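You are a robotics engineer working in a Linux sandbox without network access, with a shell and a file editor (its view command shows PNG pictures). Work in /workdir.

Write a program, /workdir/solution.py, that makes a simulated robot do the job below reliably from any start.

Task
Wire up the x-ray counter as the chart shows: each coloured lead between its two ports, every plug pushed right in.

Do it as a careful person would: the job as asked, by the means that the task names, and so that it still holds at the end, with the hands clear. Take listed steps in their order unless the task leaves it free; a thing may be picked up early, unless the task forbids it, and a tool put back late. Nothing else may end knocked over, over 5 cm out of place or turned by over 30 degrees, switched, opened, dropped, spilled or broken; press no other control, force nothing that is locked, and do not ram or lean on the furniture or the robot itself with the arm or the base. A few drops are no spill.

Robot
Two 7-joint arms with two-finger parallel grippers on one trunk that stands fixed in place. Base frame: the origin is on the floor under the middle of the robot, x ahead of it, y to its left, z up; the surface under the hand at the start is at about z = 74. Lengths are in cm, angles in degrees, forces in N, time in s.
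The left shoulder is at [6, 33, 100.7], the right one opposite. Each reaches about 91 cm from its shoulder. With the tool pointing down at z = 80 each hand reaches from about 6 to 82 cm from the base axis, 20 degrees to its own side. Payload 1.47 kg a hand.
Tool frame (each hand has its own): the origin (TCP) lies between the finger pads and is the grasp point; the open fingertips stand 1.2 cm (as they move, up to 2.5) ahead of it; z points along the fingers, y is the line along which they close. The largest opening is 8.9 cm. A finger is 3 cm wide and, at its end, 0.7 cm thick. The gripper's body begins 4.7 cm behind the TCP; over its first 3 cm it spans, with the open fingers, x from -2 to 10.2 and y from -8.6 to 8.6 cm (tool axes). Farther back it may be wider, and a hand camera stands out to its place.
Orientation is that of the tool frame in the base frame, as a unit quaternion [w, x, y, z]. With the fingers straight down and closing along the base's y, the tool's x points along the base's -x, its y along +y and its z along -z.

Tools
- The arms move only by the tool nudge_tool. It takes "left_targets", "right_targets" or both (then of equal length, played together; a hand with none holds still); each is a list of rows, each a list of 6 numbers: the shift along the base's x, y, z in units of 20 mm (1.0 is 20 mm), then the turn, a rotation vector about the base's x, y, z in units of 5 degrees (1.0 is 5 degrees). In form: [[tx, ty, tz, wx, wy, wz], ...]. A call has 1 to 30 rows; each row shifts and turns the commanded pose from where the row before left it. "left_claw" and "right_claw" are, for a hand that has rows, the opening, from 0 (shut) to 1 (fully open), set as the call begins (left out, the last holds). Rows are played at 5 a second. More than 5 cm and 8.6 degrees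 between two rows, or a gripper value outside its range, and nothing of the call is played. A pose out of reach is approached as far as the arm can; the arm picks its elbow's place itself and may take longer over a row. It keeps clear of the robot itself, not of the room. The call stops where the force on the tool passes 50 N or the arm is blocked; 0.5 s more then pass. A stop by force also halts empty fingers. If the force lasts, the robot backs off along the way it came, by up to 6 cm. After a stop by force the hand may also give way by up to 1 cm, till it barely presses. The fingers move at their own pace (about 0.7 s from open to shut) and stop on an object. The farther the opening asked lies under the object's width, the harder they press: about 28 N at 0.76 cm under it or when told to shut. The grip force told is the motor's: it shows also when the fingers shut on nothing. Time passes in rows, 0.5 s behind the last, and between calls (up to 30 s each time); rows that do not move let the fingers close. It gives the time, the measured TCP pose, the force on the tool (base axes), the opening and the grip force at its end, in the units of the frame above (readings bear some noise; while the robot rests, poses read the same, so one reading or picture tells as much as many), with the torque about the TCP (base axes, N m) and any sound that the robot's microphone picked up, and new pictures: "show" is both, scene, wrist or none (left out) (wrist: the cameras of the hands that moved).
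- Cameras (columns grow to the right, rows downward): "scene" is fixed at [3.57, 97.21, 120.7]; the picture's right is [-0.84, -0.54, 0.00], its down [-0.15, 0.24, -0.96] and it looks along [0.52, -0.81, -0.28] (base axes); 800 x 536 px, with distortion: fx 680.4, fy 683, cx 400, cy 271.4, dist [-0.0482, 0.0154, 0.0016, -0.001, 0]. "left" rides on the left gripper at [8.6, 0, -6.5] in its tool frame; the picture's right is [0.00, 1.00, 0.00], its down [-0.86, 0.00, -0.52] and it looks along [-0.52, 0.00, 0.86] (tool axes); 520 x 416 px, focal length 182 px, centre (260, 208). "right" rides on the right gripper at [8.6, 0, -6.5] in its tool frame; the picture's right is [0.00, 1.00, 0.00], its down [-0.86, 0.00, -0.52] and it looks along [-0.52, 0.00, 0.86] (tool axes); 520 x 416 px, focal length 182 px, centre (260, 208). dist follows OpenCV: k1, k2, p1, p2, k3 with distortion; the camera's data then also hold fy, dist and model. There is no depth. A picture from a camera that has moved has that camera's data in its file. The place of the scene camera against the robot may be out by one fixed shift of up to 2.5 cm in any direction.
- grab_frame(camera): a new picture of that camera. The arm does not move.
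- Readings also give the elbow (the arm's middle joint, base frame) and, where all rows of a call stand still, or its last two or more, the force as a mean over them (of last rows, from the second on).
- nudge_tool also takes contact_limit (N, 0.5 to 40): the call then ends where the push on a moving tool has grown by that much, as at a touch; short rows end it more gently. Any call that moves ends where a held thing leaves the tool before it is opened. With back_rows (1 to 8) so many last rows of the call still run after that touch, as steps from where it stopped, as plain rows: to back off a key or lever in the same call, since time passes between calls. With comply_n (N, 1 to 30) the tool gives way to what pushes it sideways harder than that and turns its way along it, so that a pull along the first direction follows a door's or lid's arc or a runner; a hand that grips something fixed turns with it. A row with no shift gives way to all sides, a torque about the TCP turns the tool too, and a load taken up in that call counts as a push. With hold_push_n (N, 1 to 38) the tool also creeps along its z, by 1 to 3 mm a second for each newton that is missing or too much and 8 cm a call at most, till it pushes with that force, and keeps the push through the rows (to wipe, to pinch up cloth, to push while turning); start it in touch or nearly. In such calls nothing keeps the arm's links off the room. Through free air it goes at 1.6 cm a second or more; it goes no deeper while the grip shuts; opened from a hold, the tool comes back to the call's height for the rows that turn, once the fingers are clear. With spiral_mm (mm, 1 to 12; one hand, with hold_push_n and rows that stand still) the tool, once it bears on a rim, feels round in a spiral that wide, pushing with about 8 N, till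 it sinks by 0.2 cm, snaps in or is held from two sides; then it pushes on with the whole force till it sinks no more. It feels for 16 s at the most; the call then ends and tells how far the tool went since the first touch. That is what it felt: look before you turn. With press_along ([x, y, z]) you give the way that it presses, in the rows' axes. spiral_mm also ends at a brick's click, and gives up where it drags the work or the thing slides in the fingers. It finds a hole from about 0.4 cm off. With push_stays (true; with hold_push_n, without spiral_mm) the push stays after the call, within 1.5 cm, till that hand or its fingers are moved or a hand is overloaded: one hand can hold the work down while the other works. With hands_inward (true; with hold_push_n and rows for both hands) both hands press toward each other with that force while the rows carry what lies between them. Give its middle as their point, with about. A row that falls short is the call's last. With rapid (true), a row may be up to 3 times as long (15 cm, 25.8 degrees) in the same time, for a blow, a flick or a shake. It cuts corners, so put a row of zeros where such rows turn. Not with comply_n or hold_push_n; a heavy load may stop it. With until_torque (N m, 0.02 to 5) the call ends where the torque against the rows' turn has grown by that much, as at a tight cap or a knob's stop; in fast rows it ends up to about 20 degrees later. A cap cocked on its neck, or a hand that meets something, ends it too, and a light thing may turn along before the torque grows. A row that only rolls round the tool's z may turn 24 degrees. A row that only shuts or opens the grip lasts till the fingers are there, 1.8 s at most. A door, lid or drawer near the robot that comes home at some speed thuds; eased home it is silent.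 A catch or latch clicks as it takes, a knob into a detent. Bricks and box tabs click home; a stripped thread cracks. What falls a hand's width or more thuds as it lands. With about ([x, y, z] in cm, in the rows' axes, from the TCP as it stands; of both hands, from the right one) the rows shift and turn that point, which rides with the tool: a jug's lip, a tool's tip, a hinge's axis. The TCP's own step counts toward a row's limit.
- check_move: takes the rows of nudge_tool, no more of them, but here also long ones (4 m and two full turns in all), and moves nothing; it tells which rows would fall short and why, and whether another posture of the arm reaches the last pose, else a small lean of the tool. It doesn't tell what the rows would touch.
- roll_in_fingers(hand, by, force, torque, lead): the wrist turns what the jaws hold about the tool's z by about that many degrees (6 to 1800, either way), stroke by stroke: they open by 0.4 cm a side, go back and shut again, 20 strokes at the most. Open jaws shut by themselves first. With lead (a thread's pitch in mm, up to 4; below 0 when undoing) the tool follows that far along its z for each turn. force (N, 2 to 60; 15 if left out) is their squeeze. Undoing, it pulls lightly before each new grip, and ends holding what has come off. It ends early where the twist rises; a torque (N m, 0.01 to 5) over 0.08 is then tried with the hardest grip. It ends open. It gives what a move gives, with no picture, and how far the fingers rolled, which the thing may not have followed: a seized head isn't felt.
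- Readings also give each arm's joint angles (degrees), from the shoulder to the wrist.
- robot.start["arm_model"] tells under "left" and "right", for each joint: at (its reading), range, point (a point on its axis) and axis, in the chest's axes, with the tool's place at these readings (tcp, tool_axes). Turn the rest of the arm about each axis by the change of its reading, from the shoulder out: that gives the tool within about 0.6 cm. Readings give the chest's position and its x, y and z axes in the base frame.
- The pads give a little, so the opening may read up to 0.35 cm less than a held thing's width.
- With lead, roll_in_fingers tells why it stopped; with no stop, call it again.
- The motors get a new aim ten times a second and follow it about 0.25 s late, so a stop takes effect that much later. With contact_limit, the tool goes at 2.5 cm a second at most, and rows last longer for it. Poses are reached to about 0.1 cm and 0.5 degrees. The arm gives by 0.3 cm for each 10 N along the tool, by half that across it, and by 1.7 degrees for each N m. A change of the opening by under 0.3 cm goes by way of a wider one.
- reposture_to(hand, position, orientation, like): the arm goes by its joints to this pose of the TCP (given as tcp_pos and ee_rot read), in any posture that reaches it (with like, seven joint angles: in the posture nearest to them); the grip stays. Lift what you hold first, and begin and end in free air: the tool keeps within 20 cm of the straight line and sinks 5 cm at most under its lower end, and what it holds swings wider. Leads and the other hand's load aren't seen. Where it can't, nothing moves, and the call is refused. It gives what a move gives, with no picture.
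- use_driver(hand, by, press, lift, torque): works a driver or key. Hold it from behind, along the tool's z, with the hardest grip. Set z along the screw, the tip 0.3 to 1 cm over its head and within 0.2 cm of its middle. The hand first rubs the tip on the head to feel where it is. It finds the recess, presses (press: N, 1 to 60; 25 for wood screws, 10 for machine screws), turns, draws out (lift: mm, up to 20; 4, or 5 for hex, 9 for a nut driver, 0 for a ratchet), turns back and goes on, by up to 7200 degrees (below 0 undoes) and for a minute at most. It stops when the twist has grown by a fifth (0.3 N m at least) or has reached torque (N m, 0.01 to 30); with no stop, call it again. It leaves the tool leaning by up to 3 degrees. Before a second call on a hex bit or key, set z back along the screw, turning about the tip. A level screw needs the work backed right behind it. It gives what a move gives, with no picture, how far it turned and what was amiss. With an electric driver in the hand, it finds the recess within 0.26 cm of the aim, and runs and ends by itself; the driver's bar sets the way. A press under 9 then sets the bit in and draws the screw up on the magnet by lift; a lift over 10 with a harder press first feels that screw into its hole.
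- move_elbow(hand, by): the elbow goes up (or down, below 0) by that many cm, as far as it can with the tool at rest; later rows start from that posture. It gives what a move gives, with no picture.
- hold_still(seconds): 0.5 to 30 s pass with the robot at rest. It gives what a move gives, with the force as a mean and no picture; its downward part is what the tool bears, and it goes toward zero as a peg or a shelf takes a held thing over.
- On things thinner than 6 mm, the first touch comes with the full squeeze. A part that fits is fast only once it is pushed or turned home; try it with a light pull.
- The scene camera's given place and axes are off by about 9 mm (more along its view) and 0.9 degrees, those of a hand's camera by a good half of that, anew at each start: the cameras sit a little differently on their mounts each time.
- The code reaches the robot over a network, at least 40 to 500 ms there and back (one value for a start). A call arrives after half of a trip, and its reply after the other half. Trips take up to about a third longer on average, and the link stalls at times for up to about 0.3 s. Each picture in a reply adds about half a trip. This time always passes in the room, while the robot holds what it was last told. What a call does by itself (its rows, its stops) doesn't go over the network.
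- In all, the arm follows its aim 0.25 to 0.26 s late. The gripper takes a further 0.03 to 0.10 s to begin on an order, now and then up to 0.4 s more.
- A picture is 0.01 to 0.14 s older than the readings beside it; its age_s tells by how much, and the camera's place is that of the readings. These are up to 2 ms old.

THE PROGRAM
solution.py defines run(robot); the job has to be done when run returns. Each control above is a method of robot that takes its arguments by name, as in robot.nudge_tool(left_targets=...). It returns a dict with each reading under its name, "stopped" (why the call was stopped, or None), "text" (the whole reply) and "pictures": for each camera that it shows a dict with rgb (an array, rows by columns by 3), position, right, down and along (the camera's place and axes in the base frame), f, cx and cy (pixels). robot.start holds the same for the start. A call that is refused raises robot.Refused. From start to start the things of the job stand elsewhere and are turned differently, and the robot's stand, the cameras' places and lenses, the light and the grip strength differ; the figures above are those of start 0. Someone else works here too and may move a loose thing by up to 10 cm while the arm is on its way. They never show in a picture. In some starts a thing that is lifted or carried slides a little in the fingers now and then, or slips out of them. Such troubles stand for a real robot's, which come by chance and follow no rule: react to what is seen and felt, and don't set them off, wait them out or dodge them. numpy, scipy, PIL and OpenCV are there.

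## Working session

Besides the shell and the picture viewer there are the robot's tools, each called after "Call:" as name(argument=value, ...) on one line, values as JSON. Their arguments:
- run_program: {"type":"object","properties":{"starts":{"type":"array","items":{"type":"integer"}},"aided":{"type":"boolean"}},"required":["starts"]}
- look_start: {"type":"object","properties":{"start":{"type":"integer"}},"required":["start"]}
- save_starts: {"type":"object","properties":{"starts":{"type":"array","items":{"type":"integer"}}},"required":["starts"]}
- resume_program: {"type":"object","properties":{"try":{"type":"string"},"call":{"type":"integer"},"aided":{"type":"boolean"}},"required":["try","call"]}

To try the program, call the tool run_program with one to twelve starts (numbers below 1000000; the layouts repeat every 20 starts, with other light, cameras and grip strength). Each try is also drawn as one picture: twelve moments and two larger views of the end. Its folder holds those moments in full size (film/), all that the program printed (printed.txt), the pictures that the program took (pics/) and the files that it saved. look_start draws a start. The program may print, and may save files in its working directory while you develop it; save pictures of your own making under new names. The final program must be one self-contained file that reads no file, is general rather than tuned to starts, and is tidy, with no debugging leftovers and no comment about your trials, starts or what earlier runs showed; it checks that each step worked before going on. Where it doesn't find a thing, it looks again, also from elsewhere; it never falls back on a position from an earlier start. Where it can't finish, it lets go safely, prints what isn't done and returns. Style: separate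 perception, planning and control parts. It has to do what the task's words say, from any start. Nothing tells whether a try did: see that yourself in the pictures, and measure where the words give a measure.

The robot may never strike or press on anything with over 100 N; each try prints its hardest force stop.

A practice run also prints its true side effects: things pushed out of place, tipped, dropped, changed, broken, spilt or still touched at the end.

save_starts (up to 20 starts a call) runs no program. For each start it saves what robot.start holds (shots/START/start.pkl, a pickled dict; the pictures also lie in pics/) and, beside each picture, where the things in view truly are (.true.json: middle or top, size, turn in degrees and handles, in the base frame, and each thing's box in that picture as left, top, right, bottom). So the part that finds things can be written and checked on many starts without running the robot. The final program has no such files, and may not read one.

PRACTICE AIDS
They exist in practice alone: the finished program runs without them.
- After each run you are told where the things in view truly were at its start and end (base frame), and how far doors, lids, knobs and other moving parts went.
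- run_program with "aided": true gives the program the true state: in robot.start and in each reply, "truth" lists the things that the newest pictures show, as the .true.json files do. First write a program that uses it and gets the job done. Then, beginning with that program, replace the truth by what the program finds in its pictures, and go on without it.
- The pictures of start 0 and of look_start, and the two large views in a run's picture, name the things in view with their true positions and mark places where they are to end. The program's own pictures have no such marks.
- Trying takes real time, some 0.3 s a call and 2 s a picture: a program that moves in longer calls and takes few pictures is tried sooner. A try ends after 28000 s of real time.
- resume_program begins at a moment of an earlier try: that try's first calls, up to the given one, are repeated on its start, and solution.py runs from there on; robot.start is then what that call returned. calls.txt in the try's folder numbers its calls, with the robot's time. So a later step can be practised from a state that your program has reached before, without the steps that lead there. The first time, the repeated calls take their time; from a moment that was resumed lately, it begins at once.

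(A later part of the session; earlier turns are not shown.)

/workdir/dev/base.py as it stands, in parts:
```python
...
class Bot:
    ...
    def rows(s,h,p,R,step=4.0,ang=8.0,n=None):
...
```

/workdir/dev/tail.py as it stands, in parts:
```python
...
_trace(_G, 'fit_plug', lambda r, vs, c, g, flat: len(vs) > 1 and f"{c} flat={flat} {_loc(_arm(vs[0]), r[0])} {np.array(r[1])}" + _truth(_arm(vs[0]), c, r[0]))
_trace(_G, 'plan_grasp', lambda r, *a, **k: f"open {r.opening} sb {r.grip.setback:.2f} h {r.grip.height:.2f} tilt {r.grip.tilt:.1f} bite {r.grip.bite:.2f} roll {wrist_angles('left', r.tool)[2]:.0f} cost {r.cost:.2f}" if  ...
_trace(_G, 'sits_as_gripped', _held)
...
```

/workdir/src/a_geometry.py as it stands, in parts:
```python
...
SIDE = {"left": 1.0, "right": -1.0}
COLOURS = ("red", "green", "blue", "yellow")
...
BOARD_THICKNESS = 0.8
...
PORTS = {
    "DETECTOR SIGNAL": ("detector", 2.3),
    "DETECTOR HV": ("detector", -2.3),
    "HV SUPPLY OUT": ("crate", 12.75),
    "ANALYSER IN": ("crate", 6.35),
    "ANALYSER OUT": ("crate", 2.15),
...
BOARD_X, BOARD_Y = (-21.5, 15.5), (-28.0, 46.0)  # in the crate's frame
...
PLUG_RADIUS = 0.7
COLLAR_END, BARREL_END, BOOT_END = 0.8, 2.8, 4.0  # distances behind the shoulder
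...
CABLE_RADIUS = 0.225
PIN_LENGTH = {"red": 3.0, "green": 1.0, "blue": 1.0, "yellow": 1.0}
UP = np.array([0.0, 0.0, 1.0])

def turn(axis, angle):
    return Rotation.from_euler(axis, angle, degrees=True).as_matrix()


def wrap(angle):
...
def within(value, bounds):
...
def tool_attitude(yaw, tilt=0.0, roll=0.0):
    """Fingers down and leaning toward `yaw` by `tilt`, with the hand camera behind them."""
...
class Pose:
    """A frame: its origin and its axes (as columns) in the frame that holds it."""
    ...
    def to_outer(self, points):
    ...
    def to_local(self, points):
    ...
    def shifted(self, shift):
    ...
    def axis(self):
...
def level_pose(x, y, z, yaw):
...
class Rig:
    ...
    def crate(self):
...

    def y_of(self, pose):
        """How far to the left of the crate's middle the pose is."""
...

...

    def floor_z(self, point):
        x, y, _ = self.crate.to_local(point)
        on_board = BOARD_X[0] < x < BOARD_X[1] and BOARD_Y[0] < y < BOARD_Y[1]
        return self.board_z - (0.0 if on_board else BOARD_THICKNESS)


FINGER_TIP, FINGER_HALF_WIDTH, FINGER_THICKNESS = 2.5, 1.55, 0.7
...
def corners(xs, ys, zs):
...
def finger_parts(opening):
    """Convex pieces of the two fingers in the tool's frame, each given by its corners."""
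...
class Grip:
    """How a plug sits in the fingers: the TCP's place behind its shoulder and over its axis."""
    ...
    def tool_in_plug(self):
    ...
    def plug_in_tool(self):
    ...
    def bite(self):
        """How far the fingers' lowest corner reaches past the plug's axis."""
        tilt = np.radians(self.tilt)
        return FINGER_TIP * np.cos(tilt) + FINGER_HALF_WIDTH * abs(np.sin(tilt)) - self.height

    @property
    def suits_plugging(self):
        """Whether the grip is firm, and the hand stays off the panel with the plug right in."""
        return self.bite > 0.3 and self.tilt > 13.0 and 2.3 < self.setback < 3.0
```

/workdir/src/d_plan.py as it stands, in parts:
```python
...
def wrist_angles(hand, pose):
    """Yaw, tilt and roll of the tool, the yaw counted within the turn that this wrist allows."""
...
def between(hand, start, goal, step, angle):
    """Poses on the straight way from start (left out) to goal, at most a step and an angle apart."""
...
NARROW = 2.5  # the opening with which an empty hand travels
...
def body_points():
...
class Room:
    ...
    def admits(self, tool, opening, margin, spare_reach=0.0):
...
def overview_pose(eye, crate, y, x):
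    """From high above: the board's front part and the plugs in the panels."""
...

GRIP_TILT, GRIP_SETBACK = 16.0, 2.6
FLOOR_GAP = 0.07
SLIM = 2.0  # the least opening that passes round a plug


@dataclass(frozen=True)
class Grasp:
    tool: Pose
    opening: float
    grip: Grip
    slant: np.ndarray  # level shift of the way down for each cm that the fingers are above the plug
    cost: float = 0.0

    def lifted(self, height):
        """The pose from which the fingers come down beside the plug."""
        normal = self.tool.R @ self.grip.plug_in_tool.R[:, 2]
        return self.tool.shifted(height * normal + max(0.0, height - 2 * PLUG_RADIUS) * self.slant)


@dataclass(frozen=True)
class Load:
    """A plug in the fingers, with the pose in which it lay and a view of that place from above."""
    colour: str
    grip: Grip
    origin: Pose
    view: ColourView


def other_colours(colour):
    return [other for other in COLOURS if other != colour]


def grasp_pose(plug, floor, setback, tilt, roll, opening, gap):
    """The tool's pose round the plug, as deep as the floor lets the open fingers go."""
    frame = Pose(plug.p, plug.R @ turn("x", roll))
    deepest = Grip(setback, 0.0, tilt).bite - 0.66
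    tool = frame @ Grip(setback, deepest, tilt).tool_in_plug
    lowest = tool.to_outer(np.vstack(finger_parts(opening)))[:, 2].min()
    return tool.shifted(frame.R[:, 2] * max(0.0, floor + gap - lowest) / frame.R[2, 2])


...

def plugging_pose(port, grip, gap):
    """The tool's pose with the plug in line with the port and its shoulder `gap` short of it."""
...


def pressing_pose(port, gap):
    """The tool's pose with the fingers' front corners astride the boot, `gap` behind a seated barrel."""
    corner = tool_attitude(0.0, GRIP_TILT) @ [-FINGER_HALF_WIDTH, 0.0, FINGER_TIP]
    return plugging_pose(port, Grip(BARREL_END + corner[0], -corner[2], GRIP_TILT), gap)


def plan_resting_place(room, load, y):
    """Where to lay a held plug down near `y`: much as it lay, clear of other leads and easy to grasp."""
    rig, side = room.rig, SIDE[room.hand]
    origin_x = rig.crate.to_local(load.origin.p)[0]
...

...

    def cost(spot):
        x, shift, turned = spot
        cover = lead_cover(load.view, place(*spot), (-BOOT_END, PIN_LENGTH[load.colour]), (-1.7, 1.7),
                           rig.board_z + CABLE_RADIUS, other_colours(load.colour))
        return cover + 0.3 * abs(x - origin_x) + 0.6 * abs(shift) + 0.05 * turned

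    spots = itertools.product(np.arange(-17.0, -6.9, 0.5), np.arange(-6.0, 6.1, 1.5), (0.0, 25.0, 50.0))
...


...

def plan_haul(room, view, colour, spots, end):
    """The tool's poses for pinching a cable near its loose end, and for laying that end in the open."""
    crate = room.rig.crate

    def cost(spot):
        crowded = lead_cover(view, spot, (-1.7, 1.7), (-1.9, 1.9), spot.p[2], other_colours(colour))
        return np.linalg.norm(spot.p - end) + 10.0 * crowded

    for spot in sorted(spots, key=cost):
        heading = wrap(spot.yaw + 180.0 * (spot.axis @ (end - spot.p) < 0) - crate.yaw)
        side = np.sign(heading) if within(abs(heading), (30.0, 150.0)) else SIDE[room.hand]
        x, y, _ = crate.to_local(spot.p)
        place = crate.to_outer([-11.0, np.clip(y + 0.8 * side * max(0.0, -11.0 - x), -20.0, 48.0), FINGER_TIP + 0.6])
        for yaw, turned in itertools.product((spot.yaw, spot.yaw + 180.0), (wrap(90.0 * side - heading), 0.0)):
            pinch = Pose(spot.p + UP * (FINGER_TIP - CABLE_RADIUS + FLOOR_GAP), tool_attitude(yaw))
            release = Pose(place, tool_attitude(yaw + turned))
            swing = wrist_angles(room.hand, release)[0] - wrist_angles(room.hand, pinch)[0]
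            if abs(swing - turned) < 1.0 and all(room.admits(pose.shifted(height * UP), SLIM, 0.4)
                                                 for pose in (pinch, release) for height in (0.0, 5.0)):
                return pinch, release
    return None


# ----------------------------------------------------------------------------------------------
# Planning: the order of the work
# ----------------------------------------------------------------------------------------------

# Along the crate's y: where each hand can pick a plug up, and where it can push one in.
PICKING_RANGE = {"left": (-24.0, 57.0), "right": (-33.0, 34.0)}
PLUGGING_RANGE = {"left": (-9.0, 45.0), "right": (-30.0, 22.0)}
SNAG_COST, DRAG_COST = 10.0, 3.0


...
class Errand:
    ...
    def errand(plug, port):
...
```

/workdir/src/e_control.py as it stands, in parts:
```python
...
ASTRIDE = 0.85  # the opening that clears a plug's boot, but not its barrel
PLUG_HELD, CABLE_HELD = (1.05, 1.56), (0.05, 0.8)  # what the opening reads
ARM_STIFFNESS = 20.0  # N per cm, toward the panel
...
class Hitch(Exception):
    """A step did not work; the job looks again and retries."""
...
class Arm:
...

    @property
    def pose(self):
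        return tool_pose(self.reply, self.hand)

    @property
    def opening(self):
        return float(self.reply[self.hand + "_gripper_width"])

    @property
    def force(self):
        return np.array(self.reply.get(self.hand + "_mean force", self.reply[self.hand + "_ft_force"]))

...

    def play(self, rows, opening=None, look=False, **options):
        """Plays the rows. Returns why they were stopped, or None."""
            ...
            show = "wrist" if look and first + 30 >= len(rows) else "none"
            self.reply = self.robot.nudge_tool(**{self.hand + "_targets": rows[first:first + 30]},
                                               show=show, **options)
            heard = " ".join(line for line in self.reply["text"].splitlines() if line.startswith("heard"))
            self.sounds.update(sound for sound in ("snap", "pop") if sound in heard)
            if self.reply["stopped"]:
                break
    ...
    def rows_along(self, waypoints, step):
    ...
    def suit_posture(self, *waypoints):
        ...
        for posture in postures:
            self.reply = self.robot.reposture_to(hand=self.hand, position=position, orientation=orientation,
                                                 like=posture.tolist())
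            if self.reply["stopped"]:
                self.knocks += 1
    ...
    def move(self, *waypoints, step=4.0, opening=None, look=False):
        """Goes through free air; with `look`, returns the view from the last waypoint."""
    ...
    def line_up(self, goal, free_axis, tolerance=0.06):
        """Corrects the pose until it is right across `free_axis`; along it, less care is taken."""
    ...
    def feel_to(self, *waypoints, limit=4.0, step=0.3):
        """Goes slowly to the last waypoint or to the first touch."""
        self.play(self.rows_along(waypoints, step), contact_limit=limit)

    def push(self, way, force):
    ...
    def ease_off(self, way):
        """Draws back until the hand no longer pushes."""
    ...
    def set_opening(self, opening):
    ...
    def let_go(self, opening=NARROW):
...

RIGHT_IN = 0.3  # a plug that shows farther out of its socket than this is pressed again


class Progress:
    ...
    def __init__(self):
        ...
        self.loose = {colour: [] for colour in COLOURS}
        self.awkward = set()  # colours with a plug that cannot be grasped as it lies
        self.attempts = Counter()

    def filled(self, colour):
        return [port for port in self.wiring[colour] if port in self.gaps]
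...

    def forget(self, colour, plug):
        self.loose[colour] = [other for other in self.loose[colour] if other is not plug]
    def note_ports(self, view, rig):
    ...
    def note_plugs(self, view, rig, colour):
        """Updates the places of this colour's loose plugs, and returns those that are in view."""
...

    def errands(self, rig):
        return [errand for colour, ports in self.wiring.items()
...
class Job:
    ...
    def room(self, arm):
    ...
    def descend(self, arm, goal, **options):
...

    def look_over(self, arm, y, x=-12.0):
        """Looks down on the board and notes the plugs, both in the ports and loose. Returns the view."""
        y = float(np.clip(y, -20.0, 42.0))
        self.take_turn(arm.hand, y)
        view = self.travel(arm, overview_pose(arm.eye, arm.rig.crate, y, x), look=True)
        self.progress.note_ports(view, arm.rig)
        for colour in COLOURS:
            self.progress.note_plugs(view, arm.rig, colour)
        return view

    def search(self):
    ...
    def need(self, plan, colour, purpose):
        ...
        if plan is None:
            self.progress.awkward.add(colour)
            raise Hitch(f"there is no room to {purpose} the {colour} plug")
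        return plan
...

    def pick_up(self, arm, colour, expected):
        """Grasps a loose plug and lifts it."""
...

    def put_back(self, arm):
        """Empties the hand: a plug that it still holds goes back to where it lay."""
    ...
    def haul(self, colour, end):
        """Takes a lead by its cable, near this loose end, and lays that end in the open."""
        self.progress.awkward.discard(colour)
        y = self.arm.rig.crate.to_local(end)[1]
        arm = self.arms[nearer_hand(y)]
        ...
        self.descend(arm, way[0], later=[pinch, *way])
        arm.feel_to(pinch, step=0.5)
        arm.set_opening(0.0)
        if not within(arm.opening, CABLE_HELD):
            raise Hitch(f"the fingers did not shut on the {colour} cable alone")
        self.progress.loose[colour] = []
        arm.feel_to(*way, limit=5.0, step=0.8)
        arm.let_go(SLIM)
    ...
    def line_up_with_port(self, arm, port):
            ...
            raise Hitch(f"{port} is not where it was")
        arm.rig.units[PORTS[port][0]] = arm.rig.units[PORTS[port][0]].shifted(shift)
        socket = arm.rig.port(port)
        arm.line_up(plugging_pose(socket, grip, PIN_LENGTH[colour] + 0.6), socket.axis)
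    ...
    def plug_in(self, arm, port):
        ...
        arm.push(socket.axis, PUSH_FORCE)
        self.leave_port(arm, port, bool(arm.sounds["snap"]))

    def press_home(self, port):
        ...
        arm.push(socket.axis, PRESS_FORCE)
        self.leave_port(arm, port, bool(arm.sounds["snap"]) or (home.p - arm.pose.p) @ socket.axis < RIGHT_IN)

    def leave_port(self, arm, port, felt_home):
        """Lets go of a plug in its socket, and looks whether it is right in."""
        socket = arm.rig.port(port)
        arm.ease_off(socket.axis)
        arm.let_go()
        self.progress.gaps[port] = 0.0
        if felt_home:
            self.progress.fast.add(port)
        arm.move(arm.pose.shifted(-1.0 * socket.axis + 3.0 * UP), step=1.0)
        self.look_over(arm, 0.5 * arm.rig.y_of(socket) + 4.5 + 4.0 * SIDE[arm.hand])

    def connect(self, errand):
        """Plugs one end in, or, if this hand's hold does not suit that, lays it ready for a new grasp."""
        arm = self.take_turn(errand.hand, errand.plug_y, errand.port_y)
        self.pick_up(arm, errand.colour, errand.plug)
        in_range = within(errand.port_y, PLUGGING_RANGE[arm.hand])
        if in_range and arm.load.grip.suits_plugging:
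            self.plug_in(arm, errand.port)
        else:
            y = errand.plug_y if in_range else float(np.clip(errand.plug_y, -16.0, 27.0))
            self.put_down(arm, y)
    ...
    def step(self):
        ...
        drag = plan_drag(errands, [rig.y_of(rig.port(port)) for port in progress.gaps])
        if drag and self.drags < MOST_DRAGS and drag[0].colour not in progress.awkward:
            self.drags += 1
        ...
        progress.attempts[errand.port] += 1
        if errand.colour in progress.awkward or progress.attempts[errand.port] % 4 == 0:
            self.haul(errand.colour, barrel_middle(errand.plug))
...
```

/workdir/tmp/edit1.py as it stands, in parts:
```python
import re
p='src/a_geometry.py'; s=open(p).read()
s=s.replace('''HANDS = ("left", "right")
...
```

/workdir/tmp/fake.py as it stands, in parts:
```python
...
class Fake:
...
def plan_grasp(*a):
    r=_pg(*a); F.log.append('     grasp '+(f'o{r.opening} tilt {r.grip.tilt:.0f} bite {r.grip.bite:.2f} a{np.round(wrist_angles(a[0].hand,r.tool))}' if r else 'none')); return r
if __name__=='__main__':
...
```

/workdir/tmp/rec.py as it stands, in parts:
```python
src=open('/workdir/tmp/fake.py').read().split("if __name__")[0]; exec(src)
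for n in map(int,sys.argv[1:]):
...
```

```bash
cd /workdir && cp -r src src_011 && python - <<'E'
import re
def sub(path, old, new):
    s=open(path).read(); assert s.count(old)==1,(path,old[:50],s.count(old)); open(path,'w').write(s.replace(old,new))
A='src/a_geometry.py'
sub(A,'''    def floor_z(self, point):
        x, y, _ = self.crate.to_local(point)
        on_board = BOARD_X[0] < x < BOARD_X[1] and BOARD_Y[0] < y < BOARD_Y[1]
        return self.board_z - (0.0 if on_board else BOARD_THICKNESS)
''','''    def floor_z(self, points, margin=0.0):
        """The height of the board, taken as wider by `margin`, or of the table under each point."""
        bounds = np.array([BOARD_X, BOARD_Y])
        off_middle = np.abs(self.crate.to_local(points)[..., :2] - bounds.mean(axis=1))
        return self.board_z - BOARD_THICKNESS * (off_middle > np.ptp(bounds, axis=1) / 2 + margin).any(axis=-1)

    def is_level(self, points, margin):
        """Whether the points lie all on the board or all off it, and not near its edge."""
        return np.ptp([self.floor_z(points, margin), self.floor_z(points, -margin)]) == 0.0
''')
sub(A,'''        """How far the fingers' lowest corner reaches past the plug's axis."""
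        tilt = np.radians(self.tilt)
        return FINGER_TIP * np.cos(tilt) + FINGER_HALF_WIDTH * abs(np.sin(tilt)) - self.height
''','''        """How far the fingers' ends reach past the plug's axis, where they lie well beside its barrel."""
        xs, _, zs = self.tool_in_plug.to_outer(corners((FINGER_HALF_WIDTH, -FINGER_HALF_WIDTH), (0,), (FINGER_TIP,))).T
        rear, front = max(xs[0], -BARREL_END) + 0.3, min(xs[1], 0.0) - 0.3
        return -np.interp([rear, front], xs, zs).min() if rear < front else -PLUG_RADIUS
''')
sub(A,'''        """Whether the grip is firm, and the hand stays off the panel with the plug right in."""
        return self.bite > 0.3 and self.tilt > 13.0 and 2.3 < self.setback < 3.0''','''        """Whether the barrel stays in view, and the hand off the panel with the plug right in."""
        return within(self.tilt, (13.0, 26.0)) and within(self.setback, (2.3, 3.0))''')
sub(A,'''    def y_of(self, pose):''','''    def shift_owner(self, port, shift):
        name = PORTS[port][0]
        self.units[name] = self.units[name].shifted(shift)

    def y_of(self, pose):''')
E
sed -i 's/^def turn(axis, angle):/@functools.lru_cache(maxsize=256)\ndef turn(axis, angle):/' /dev/null; grep -n "floor_z" src/*.py
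```

```text
src/a_geometry.py:179:    def floor_z(self, points, margin=0.0):
src/a_geometry.py:187:        return np.ptp([self.floor_z(points, margin), self.floor_z(points, -margin)]) == 0.0
src/c_plugs.py:172:        middle = view.on_level(pixel, rig.floor_z(places[blob].mean(axis=0)) + PLUG_RADIUS)[0]
src/c_plugs.py:259:            spots.append(level_pose(*middle[:2], rig.floor_z(middle) + CABLE_RADIUS, bearing(ways[:, 1])))
src/d_plan.py:316:    floor = max(room.rig.floor_z(plug.to_outer([-back, 0.0, 0.0])) for back in (BARREL_MIDDLE, BOOT_END))
src/d_plan.py:360:        return plug.shifted(UP * (rig.floor_z(barrel_middle(plug)) + PLUG_RADIUS - plug.p[2]))
src/e_control.py:375:            plug = fit_loose_plug(views, colour, flat, arm.rig.floor_z(barrel_middle(flat)))sed: couldn't edit /dev/null: not a regular file
```

```bash
cd /workdir && python - <<'E'
def sub(path, old, new):
    s=open(path).read(); assert s.count(old)==1,(path,old[:50],s.count(old)); open(path,'w').write(s.replace(old,new))
A='src/a_geometry.py'
sub(A,'''        """Whether the barrel stays in view, and the hand off the panel with the plug right in."""
        return within(self.tilt, (13.0, 26.0)) and within(self.setback, (2.3, 3.0))''','''        """Whether the grip is firm, leaves the barrel in view, and keeps the hand off the panel."""
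        return self.bite > 0.17 and within(self.tilt, (13.0, 26.0)) and within(self.setback, (2.3, 3.0))''')
sub(A,'''    @property
    def bite(self):
        """How far the fingers' ends reach past the plug's axis, where they lie well beside its barrel."""
        xs, _, zs = self.tool_in_plug.to_outer(corners((FINGER_HALF_WIDTH, -FINGER_HALF_WIDTH), (0,), (FINGER_TIP,))).T
''','''    @property
    def edge(self):
        """The rear and the front corner of the fingers' ends, in the plug's frame."""
        return self.tool_in_plug.to_outer(corners((FINGER_HALF_WIDTH, -FINGER_HALF_WIDTH), (0.0,), (FINGER_TIP,)))

    @property
    def bite(self):
        """How far the fingers' ends reach past the plug's axis, where they lie well beside its barrel."""
        xs, _, zs = self.edge.T
''')
D='src/d_plan.py'
s=open(D).read()
a=s.index('GRIP_TILT, GRIP_SETBACK = '); b=s.index('def plugging_pose(')
s=s[:a]+'''GRIP_TILT, GRIP_SETBACK = 16.0, 2.6
LEAST_BITE = 0.12  # with less, the shutting fingers ride up over the barrel
FLOOR_GAP, EDGE_GAP = 0.07, 0.35
SLIM = 2.0  # the least opening that passes round a plug


@dataclass(frozen=True)
class Grasp:
    tool: Pose
    opening: float
    grip: Grip
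    slant: np.ndarray  # level shift of the way down for each cm that the fingers are above the plug
    parting: tuple  # if other leads lie close by: where the fingers land shut, and where they open
    cost: float

    def lifted(self, height):
        """The pose from which the fingers come down beside the plug."""
        normal = self.tool.R @ self.grip.plug_in_tool.R[:, 2]
        return self.tool.shifted(height * normal + max(0.0, height - 2 * PLUG_RADIUS) * self.slant)

    @property
    def poses(self):
        return [*map(self.lifted, (0.0, 1.4, 2.2, 3.0)),
                *(pose.shifted(height * UP) for pose in self.parting for height in (0.0, 3.0))]


@dataclass(frozen=True)
class Load:
    """A plug in the fingers, with the pose in which it lay and a view of that place from above."""
    colour: str
    grip: Grip
    origin: Pose
    view: ColourView


def other_colours(colour):
    return [other for other in COLOURS if other != colour]


@functools.lru_cache(maxsize=None)
def sole_points(opening):
    """Points of the fingers that may meet the floor as they shut from this opening."""
    sides = np.linspace(-1.0, 1.0, 9)
    return np.vstack([corners(FINGER_HALF_WIDTH * sides, (opening / 2 + FINGER_THICKNESS) * sides, (FINGER_TIP,)),
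                      *finger_parts(opening)])


def floor_gap(rig, tool, opening):
    points = tool.to_outer(sole_points(opening))
    return (points[:, 2] - rig.floor_z(points, EDGE_GAP)).min()


def grasp_pose(rig, plug, setback, tilt, roll, opening, gap):
    """The tool's pose round the plug, as deep as the board or the table lets the open fingers go."""
    frame = Pose(plug.p, plug.R @ turn("x", roll))
    deepest = -Grip(setback, 0.0, tilt).edge[:, 2].min() - PLUG_RADIUS - 0.1
    tool = frame @ Grip(setback, deepest, tilt).tool_in_plug
    return tool.shifted(frame.R[:, 2] * max(0.0, gap - floor_gap(rig, tool, opening)) / frame.R[2, 2])


def catch_risk(view, colour, plug, floor, setback, opening):
    """How much lead lies where the fingers would pinch it to the plug, and how much under them."""
    xs, reach = (-setback - 1.0, -setback + 0.7), opening / 2 + FINGER_THICKNESS + 0.2
    others, z = other_colours(colour), floor + CABLE_RADIUS
    across = lead_cover(view, plug, (xs[0], -setback + 2.2), (-0.5, 0.5), plug.p[2] + PLUG_RADIUS, others)
    beside = sum(lead_cover(view, plug, xs, ys, z, others) for ys in ((-0.9, -0.6), (0.6, 0.9)))
    under = sum(lead_cover(view, plug, xs, ys, z) for ys in ((-reach, -0.95), (0.95, reach)))
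    return across + beside, under


def bare_spot(view, colour, plug, floor):
    """Where shut fingers can land ahead of the pin: the lead that lies in their way, and the spot's x and y."""
    def cover(x, y):
        return sum(lead_cover(view, plug, xs, ys, floor + CABLE_RADIUS, other_colours(colour))
                   for xs, ys in (((x - 0.2, x + 1.6), (y - 0.9, y + 0.9)), ((-BARREL_END, x), (-0.4, 0.4))))

    spots = itertools.product(PIN_LENGTH[colour] + np.array([0.5, 2.0]), (0.0, 0.7, -0.7, 1.4, -1.4))
    return min((cover(x, y) + 0.005 * (x + abs(y)), x, y) for x, y in spots)


def list_grasps(rig, colour, plug, view):
    """Ways to grasp a loose plug: from above, or by sliding along it, which parts the leads beside it."""
    floor = rig.floor_z(barrel_middle(plug))
    away = 1.0 if plug.R[:, 1] @ rig.crate.axis > 0 else -1.0
    in_way, ahead, aside = bare_spot(view, colour, plug, floor)
    forward, left, _ = turn("z", plug.yaw).T
    for setback, opening in itertools.product((GRIP_SETBACK, 2.35, 2.0, 1.4), (NARROW, SLIM)):
        pinched, under = catch_risk(view, colour, plug, floor, setback, opening)
        for gap, tilt, roll in itertools.product((FLOOR_GAP, 2 * CABLE_RADIUS + 0.03), (GRIP_TILT, 24.0, 32.0, 6.0, 0.0),
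                                                 (0, 3, 5, 8, 12, 17, 22, -5, -12, -20)):
            tool = grasp_pose(rig, plug, setback, tilt, away * roll, opening, gap)
            grip = Grip.between(tool, plug)
            if grip.bite < LEAST_BITE + 0.05:
                continue
            cost = (3.0 * (not grip.suits_plugging) - 3.0 * min(grip.bite, 0.4) + 0.02 * abs(roll)
                    + 0.04 * abs(tilt - GRIP_TILT) + 0.6 * abs(setback - GRIP_SETBACK) - 0.4 * opening)
            risk = 10.0 * (pinched + under * (gap == FLOOR_GAP))
            yield Grasp(tool, opening, grip, np.zeros(3), (), cost + risk)
            yield Grasp(tool, opening, grip, -rig.crate.axis, (), cost + risk + 0.1)
            opened = tool.shifted((ahead - grip.edge[0, 0]) * forward)
            landed = opened.shifted(aside * left)
            if gap == FLOOR_GAP and tilt >= GRIP_TILT and min(floor_gap(rig, pose, opening)
                                                              for pose in (landed, opened)) > 0.0:
                yield Grasp(tool, opening, grip, np.zeros(3), (landed, opened), cost + 0.5 + 10.0 * in_way)


def plan_grasp(room, colour, plug, view):
    """The best grasp of a loose plug that touches no unit, or None."""
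    for grasp in sorted(list_grasps(room.rig, colour, plug, view), key=lambda grasp: grasp.cost):
        if (grasp.tool.to_outer(body_points())[:, 2].min() > room.rig.board_z + 1.5
                and all(room.admits(pose, grasp.opening, 0.35) for pose in grasp.poses)):
            return grasp
    return None


'''+s[b:]
open(D,'w').write(s)
sub(D,'''    corner = tool_attitude(0.0, GRIP_TILT) @ [-FINGER_HALF_WIDTH, 0.0, FINGER_TIP]
''','''    corner = Grip(0.0, 0.0, GRIP_TILT).edge[1]
''')
sub(D,'''def plan_resting_place(room, load, y):
    """Where to lay a held plug down near `y`: much as it lay, clear of other leads and easy to grasp."""
''','''def plan_resting_place(room, load, y, tethers):
    """Where to lay a held plug down near `y`: much as it lay, clear of other leads and easy to grasp.

    It is not drawn away from the `tethers`, the ports that hold its lead.
    """
''')
sub(D,'''        cover = lead_cover(load.view, place(*spot), (-BOOT_END, PIN_LENGTH[load.colour]), (-1.7, 1.7),
                           rig.board_z + CABLE_RADIUS, other_colours(load.colour))
        return cover + 0.3 * abs(x - origin_x) + 0.6 * abs(shift) + 0.05 * turned
''','''        plug = place(*spot)
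        cover = lead_cover(load.view, plug, (-BOOT_END, PIN_LENGTH[load.colour]), (-1.7, 1.7),
                           rig.board_z + CABLE_RADIUS, other_colours(load.colour))
        on_edge = not rig.is_level(plug.to_outer(corners((0.0, -BOOT_END), (-2.0, 2.0), (0.0,))), 1.0)
        pull = sum(max(0.0, np.linalg.norm(plug.p - port.p) - np.linalg.norm(load.origin.p - port.p))
                   for port in tethers)
        return cover + 20.0 * on_edge + pull + 0.3 * abs(x - origin_x) + 0.6 * abs(shift) + 0.05 * turned
''')
s=open(D).read()
a=s.index('def plan_haul('); b=s.index('# ---',a)
s=s[:a]+'''def plan_haul(room, view, colour, spots, end):
    """The tool's poses for pinching a cable near its loose end, and for laying that end in the open."""
    rig, others = room.rig, other_colours(colour)

    def pinch_cost(spot):
        crowded = (lead_cover(view, spot, (-1.7, 1.7), (-1.9, 1.9), spot.p[2], others)
                   + sum(lead_cover(view, spot, (-2.0, 2.0), ys, spot.p[2], [colour]) for ys in ((-1, -0.5), (0.5, 1))))
        distance = np.linalg.norm(spot.p - end)
        return distance + 10.0 * crowded + 30.0 * (distance < 4.0)

    def release_cost(place):
        crowded = lead_cover(view, place, (-2.0, 9.0), (-1.7, 1.7), rig.board_z + CABLE_RADIUS, others)
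        return crowded + 0.3 * abs(rig.crate.to_local(place.p)[0] + 11.5)

    for spot in sorted(spots, key=pinch_cost):
        heading = wrap(spot.yaw + 180.0 * (spot.axis @ (end - spot.p) < 0) - rig.crate.yaw)
        side = np.sign(heading) if within(abs(heading), (30.0, 150.0)) else SIDE[room.hand]
        x, y, _ = rig.crate.to_local(spot.p)
        y = np.clip(y + 0.8 * side * max(0.0, -11.0 - x), BOARD_Y[0] + 10.0, BOARD_Y[1] - 10.0)
        place = min((rig.crate @ level_pose(x, y, FINGER_TIP + 0.6, 90.0 * side) for x in np.arange(-16.0, -8.9)),
                    key=release_cost)
        for yaw, turned in itertools.product((spot.yaw, spot.yaw + 180.0), (wrap(90.0 * side - heading), 0.0)):
            pinch = Pose(spot.p + UP * (FINGER_TIP - CABLE_RADIUS + FLOOR_GAP), tool_attitude(yaw))
            release = Pose(place.p, tool_attitude(yaw + turned))
            swing = wrist_angles(room.hand, release)[0] - wrist_angles(room.hand, pinch)[0]
            if abs(swing - turned) < 1.0 and floor_gap(rig, pinch, SLIM) > 0.0 and all(
                    room.admits(pose.shifted(height * UP), SLIM, 0.4) for pose in (pinch, release) for height in (0.0, 5.0)):
                return pinch, release
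    return None


'''+s[b:]
open(D,'w').write(s)

C='src/e_control.py'
sub(C,'PLUG_HELD, CABLE_HELD = (1.05, 1.56), (0.05, 0.8)','PLUG_HELD, CABLE_HELD = (1.15, 1.5), (0.05, 0.8)')
sub(C,'''            self.reply = self.robot.nudge_tool(**{self.hand + "_targets": rows[first:first + 30]},
                                               show=show, **options)
            heard = " ".join(line for line in self.reply["text"].splitlines() if line.startswith("heard"))
            self.sounds.update(sound for sound in ("snap", "pop") if sound in heard)
''','''            self.take(self.robot.nudge_tool(**{self.hand + "_targets": rows[first:first + 30]}, show=show, **options))
''')
sub(C,'''    def play(self, rows''','''    def take(self, reply):
        self.reply = reply
        heard = " ".join(line for line in reply["text"].splitlines() if line.startswith("heard"))
        self.sounds.update(sound for sound in ("snap", "pop") if sound in heard)

    def play(self, rows''')
sub(C,'''            self.reply = self.robot.reposture_to(hand=self.hand, position=position, orientation=orientation,
                                                 like=posture.tolist())
''','''            self.take(self.robot.reposture_to(hand=self.hand, position=position, orientation=orientation,
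                                              like=posture.tolist()))
''')
sub(C,'''        """Goes slowly to the last waypoint or to the first touch."""
        self.play(self.rows_along(waypoints, step), contact_limit=limit)
''','''        """Goes slowly to the last waypoint or to the first touch. Returns whether it touched."""
        return bool(self.play(self.rows_along(waypoints, step), contact_limit=limit))

    def feel_down(self, goal):
        """Like feel_to, but goes on if the hand has stayed high without touching anything."""
        if not self.feel_to(goal) and self.pose.p[2] > goal.p[2] + 0.08:
            self.feel_to(goal)
''')
sub(C,'''        self.awkward = set()  # colours with a plug that cannot be grasped as it lies
''','''        self.fumbles = Counter()  # by colour: failed grasps since the lead was last moved
''')
sub(C,'''    def forget(self, colour, plug):''','''    def is_awkward(self, colour):
        """Whether a plug of this lead cannot be grasped as it lies."""
        return self.fumbles[colour] >= MOST_FUMBLES

    def forget(self, colour, plug):''')
sub(C,'''RIGHT_IN = 0.3  # a plug that shows farther out of its socket than this is pressed again
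''','''RIGHT_IN = 0.3  # a plug that shows farther out of its socket than this is pressed again
MOST_FUMBLES = 2
''')
sub(C,'''    def look_over(self, arm, y, x=-12.0):
        """Looks down on the board and notes the plugs, both in the ports and loose. Returns the view."""
        y = float(np.clip(y, -20.0, 42.0))
        self.take_turn(arm.hand, y)
        view = self.travel(arm, overview_pose(arm.eye, arm.rig.crate, y, x), look=True)
        self.progress.note_ports(view, arm.rig)
        for colour in COLOURS:
            self.progress.note_plugs(view, arm.rig, colour)
        return view
''','''    def overview(self, arm, y, x=-12.0):
        y = float(np.clip(y, -20.0, 42.0))
        self.take_turn(arm.hand, y)
        return self.travel(arm, overview_pose(arm.eye, arm.rig.crate, y, x), look=True)

    def look_over(self, arm, y, x=-12.0):
        """Looks down on the board and notes the plugs, both in the ports and loose. Returns the view."""
        view = self.overview(arm, y, x)
        self.progress.note_all(view, arm.rig)
        return view
''')
sub(C,'''    def errands(self, rig):''','''    def note_all(self, view, rig):
        self.note_ports(view, rig)
        for colour in COLOURS:
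            self.note_plugs(view, rig, colour)

    def errands(self, rig):''')
sub(C,'''    def filled(self, colour):''','''    def colour_of(self, port):
        return next(colour for colour, ports in self.wiring.items() if port in ports)

    def filled(self, colour):''')
sub(C,'''            self.progress.awkward.add(colour)
''','''            self.progress.fumbles[colour] = MOST_FUMBLES
''')
s=open(C).read()
a=s.index('    def pick_up('); b=s.index('    def put_back(')
s=s[:a]+'''    def reach_round(self, arm, grasp):
        """Brings the open fingers beside the plug: from above, or from its front along the floor."""
        if grasp.parting:
            landed, opened = grasp.parting
            arm.move(landed.shifted(3.0 * UP), landed.shifted(1.0 * UP), step=1.5, opening=0.0)
            arm.line_up(landed.shifted(1.0 * UP), UP, 0.15)
            arm.feel_down(landed)
            arm.set_opening(grasp.opening)
            arm.feel_to(opened, grasp.tool, step=0.4)
        else:
            arm.move(grasp.lifted(1.3), step=1.5, opening=grasp.opening)
            arm.line_up(grasp.lifted(1.3), UP, 0.12)
        if arm.opening < grasp.opening - 0.5:
            arm.knocks += 1
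            raise Hitch(f"the {arm.hand} fingers do not open")
        arm.feel_down(grasp.tool)

    def pick_up(self, arm, colour, expected):
        """Grasps a loose plug and lifts it."""
        plug, grasp, view = self.measure_plug(arm, colour, expected)
        self.progress.fumbles[colour] += 1
        self.reach_round(arm, grasp)
        if Grip.between(arm.pose, plug).bite < LEAST_BITE:
            raise Hitch(f"the fingers met something beside the {colour} plug")
        arm.set_opening(0.0)
        if not within(arm.opening, PLUG_HELD):
            arm.set_opening(grasp.opening)
            raise Hitch(f"the fingers did not shut on the {colour} plug alone")
        self.progress.fumbles[colour] = 0
        arm.load = Load(colour, Grip.between(arm.pose, plug), plug, view)
        arm.move(grasp.lifted(2.0), step=1.0)

    def put_down(self, arm, y):
        """Lays the held plug on a free spot near this y and lets go."""
        tethers = [arm.rig.port(port) for port in self.progress.filled(arm.load.colour)]
        goal = plan_resting_place(self.room(arm), arm.load, y, tethers) @ arm.load.grip.tool_in_plug
        self.descend(arm, goal.shifted(1.5 * UP))
        arm.feel_to(goal.shifted(-0.2 * UP), limit=3.0)
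        arm.let_go(SLIM)

'''+s[b:]
open(C,'w').write(s)
sub(C,'        self.progress.awkward.discard(colour)\n','        self.progress.fumbles[colour] = 0\n')
sub(C,'''        arm.feel_to(pinch, step=0.5)
        arm.set_opening(0.0)
''','''        arm.feel_down(pinch)
        arm.set_opening(0.0)
''')
sub(C,'arm.feel_to(*way, limit=5.0, step=0.8)','arm.feel_to(*way, limit=8.0, step=0.8)')
sub(C,'''        arm.rig.units[PORTS[port][0]] = arm.rig.units[PORTS[port][0]].shifted(shift)
''','''        arm.rig.shift_owner(port, shift)
''')
sub(C,'self.leave_port(arm, port, bool(arm.sounds["snap"]))','self.leave_port(arm, port, felt_home=False)')
sub(C,'self.leave_port(arm, port, bool(arm.sounds["snap"]) or (home.p - arm.pose.p) @ socket.axis < RIGHT_IN)','self.leave_port(arm, port, felt_home=(home.p - arm.pose.p) @ socket.axis < RIGHT_IN)')
s=open(C).read()
a=s.index('    def leave_port('); b=s.index('    def connect(')
s=s[:a]+'''    def leave_port(self, arm, port, felt_home):
        """Lets go of a plug in its socket, and looks whether all plugs are right in.

        A plug that has just snapped in shows where the panel now is: the units give a little when pushed.
        """
        socket, snapped = arm.rig.port(port), arm.sounds["snap"] > 0
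        arm.ease_off(socket.axis)
        arm.let_go()
        self.progress.gaps[port] = 0.0
        if snapped or felt_home:
            self.progress.fast.add(port)
        behind = arm.pose.shifted(-1.5 * socket.axis)
        arm.move(behind, behind.shifted(3.0 * UP), step=1.0)
        view = self.overview(arm, 0.5 * arm.rig.y_of(socket) + 4.5 + 4.0 * SIDE[arm.hand])
        gap = plug_gap(view, self.progress.colour_of(port), socket)
        if snapped and gap is not None and abs(gap) < 2 * RIGHT_IN:
            arm.rig.shift_owner(port, -gap * socket.axis)
        self.progress.note_all(view, arm.rig)

'''+s[b:]
open(C,'w').write(s)
sub(C,'drag[0].colour not in progress.awkward','not progress.is_awkward(drag[0].colour)')
sub(C,'if errand.colour in progress.awkward or','if progress.is_awkward(errand.colour) or')

T='dev/tail.py'
sub(T,"cost {r.cost:.2f}\" if r else 'none')","cost {r.cost:.2f}\" + (f\" PART {r.tool.to_local(r.parting[0].p)}\" if r.parting else '') if r else 'none')")
F='tmp/fake.py'
sub(F,"a{np.round(wrist_angles(a[0].hand,r.tool))}' if r","sb {r.grip.setback:.2f} a{np.round(wrist_angles(a[0].hand,r.tool))} {len(r.parting)}' if r")
E
dev/build.sh dev/tail.py && (time V=1 python tmp/fake.py 1) 2>&1 | grep -v look_over | cut -c1-150
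```

```text
== 1 [48.2 -7.5 74.8] 0.0
Done: all four leads are right in their ports.
  sim 503 cpu 52 swings 4 near 20
   l min [ -62  -42  -51  105  -72   12 -165   23  125   18   -5] max [ 65  22  53 173  19  74 -35  45 130  49   0] at 365
   r min [ -18  -53  -28  101  -56   15 -159   21  121   16   -5] max [ 55  39  49 175  13  73 -12  43 130  50  -1] at 376
4 swing right [  51.  -28.  -16.  110.   -7.   97. -144.]
33 search 
42 drag red DETECTOR HV left (-9.8,37.8,90) 17.0
     grasp o2.5 tilt 16 bite 0.37 sb 2.60 a[90. 16.  0.] 0
     grasp o2.5 tilt 16 bite 0.37 sb 2.60 a[90. 16.  0.] 0
60 put_down  54.8
72 swing left [ 28. -20. -41. 154. -41.  46. -71.]
74 swing left [  7. -16. -20. 155. -33.  42. -78.]
78 drag green DETECTOR SIGNAL left (-17.2,40.3,90) 11.0
     grasp o2.5 tilt 16 bite 0.37 sb 2.60 a[90. 16.  0.] 0
     grasp o2.5 tilt 16 bite 0.37 sb 2.60 a[90. 16.  0.] 0
93 put_down  51.3
108 drag blue ANALYSER IN left (-6.0,22.7,90) 8.0
     grasp o2.0 tilt 16 bite 0.30 sb 2.35 a[90. 16. -5.] 0
     grasp o2.0 tilt 16 bite 0.30 sb 2.35 a[90. 16. -5.] 0
125 put_down  30.7
140 connect green AMPLIFIER IN right (-17.2,-11.2,-90)
     grasp o2.5 tilt 16 bite 0.37 sb 2.60 a[-90.  16.   0.] 0
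     grasp o2.5 tilt 16 bite 0.37 sb 2.60 a[-90.  16.   0.] 0
180 connect blue AMPLIFIER OUT right (-6.0,-8.7,-90)
     grasp o2.5 tilt 0 bite 0.36 sb 2.00 a[-90.  -0.   8.] 0
     grasp o2.5 tilt 0 bite 0.36 sb 2.00 a[-90.  -0.   8.] 0
197 put_down  -8.699999484067426
211 connect blue AMPLIFIER OUT right (-7.5,-8.7,-90)
     grasp o2.5 tilt 16 bite 0.37 sb 2.60 a[-90.  16.   0.] 0
     grasp o2.5 tilt 16 bite 0.37 sb 2.60 a[-90.  16.   0.] 0
250 connect yellow COUNTER IN right (-13.5,-13.7,-90)
     grasp o2.5 tilt 16 bite 0.37 sb 2.60 a[-90.  16.   0.] 0
     grasp o2.5 tilt 16 bite 0.37 sb 2.60 a[-90.  16.   0.] 0
288 connect yellow ANALYSER OUT left (-13.5,25.8,90)
     grasp o2.5 tilt 16 bite 0.37 sb 2.60 a[90. 16.  0.] 0
     grasp o2.5 tilt 16 bite 0.37 sb 2.60 a[90. 16.  0.] 0
328 connect blue ANALYSER IN left (-7.0,30.7,90)
     grasp o2.5 tilt 16 bite 0.37 sb 2.60 a[90. 16.  0.] 0
     grasp o2.5 tilt 16 bite 0.37 sb 2.60 a[90. 16.  0.] 0
368 connect red HV SUPPLY OUT right (-9.8,11.2,-90)
     grasp o2.5 tilt 16 bite 0.37 sb 2.60 a[-90.  16.   0.] 0
     grasp o2.5 tilt 16 bite 0.37 sb 2.60 a[-90.  16.   0.] 0
389 swing right [ 36.  26.  21. 102. -19.  69. -24.]
412 connect red DETECTOR HV left (-10.0,54.8,90)
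     grasp o2.5 tilt 16 bite 0.54 sb 2.60 a[90. 16.  0.] 0
     grasp o2.5 tilt 16 bite 0.54 sb 2.60 a[90. 16.  0.] 0
455 connect green DETECTOR SIGNAL left (-17.0,51.3,90)
     grasp o2.5 tilt 16 bite 0.54 sb 2.60 a[90. 16.  0.] 0
     grasp o2.5 tilt 16 bite 0.54 sb 2.60 a[90. 16.  0.] 0

real	0m53.165s
user	0m50.076s
sys	0m2.745s
```

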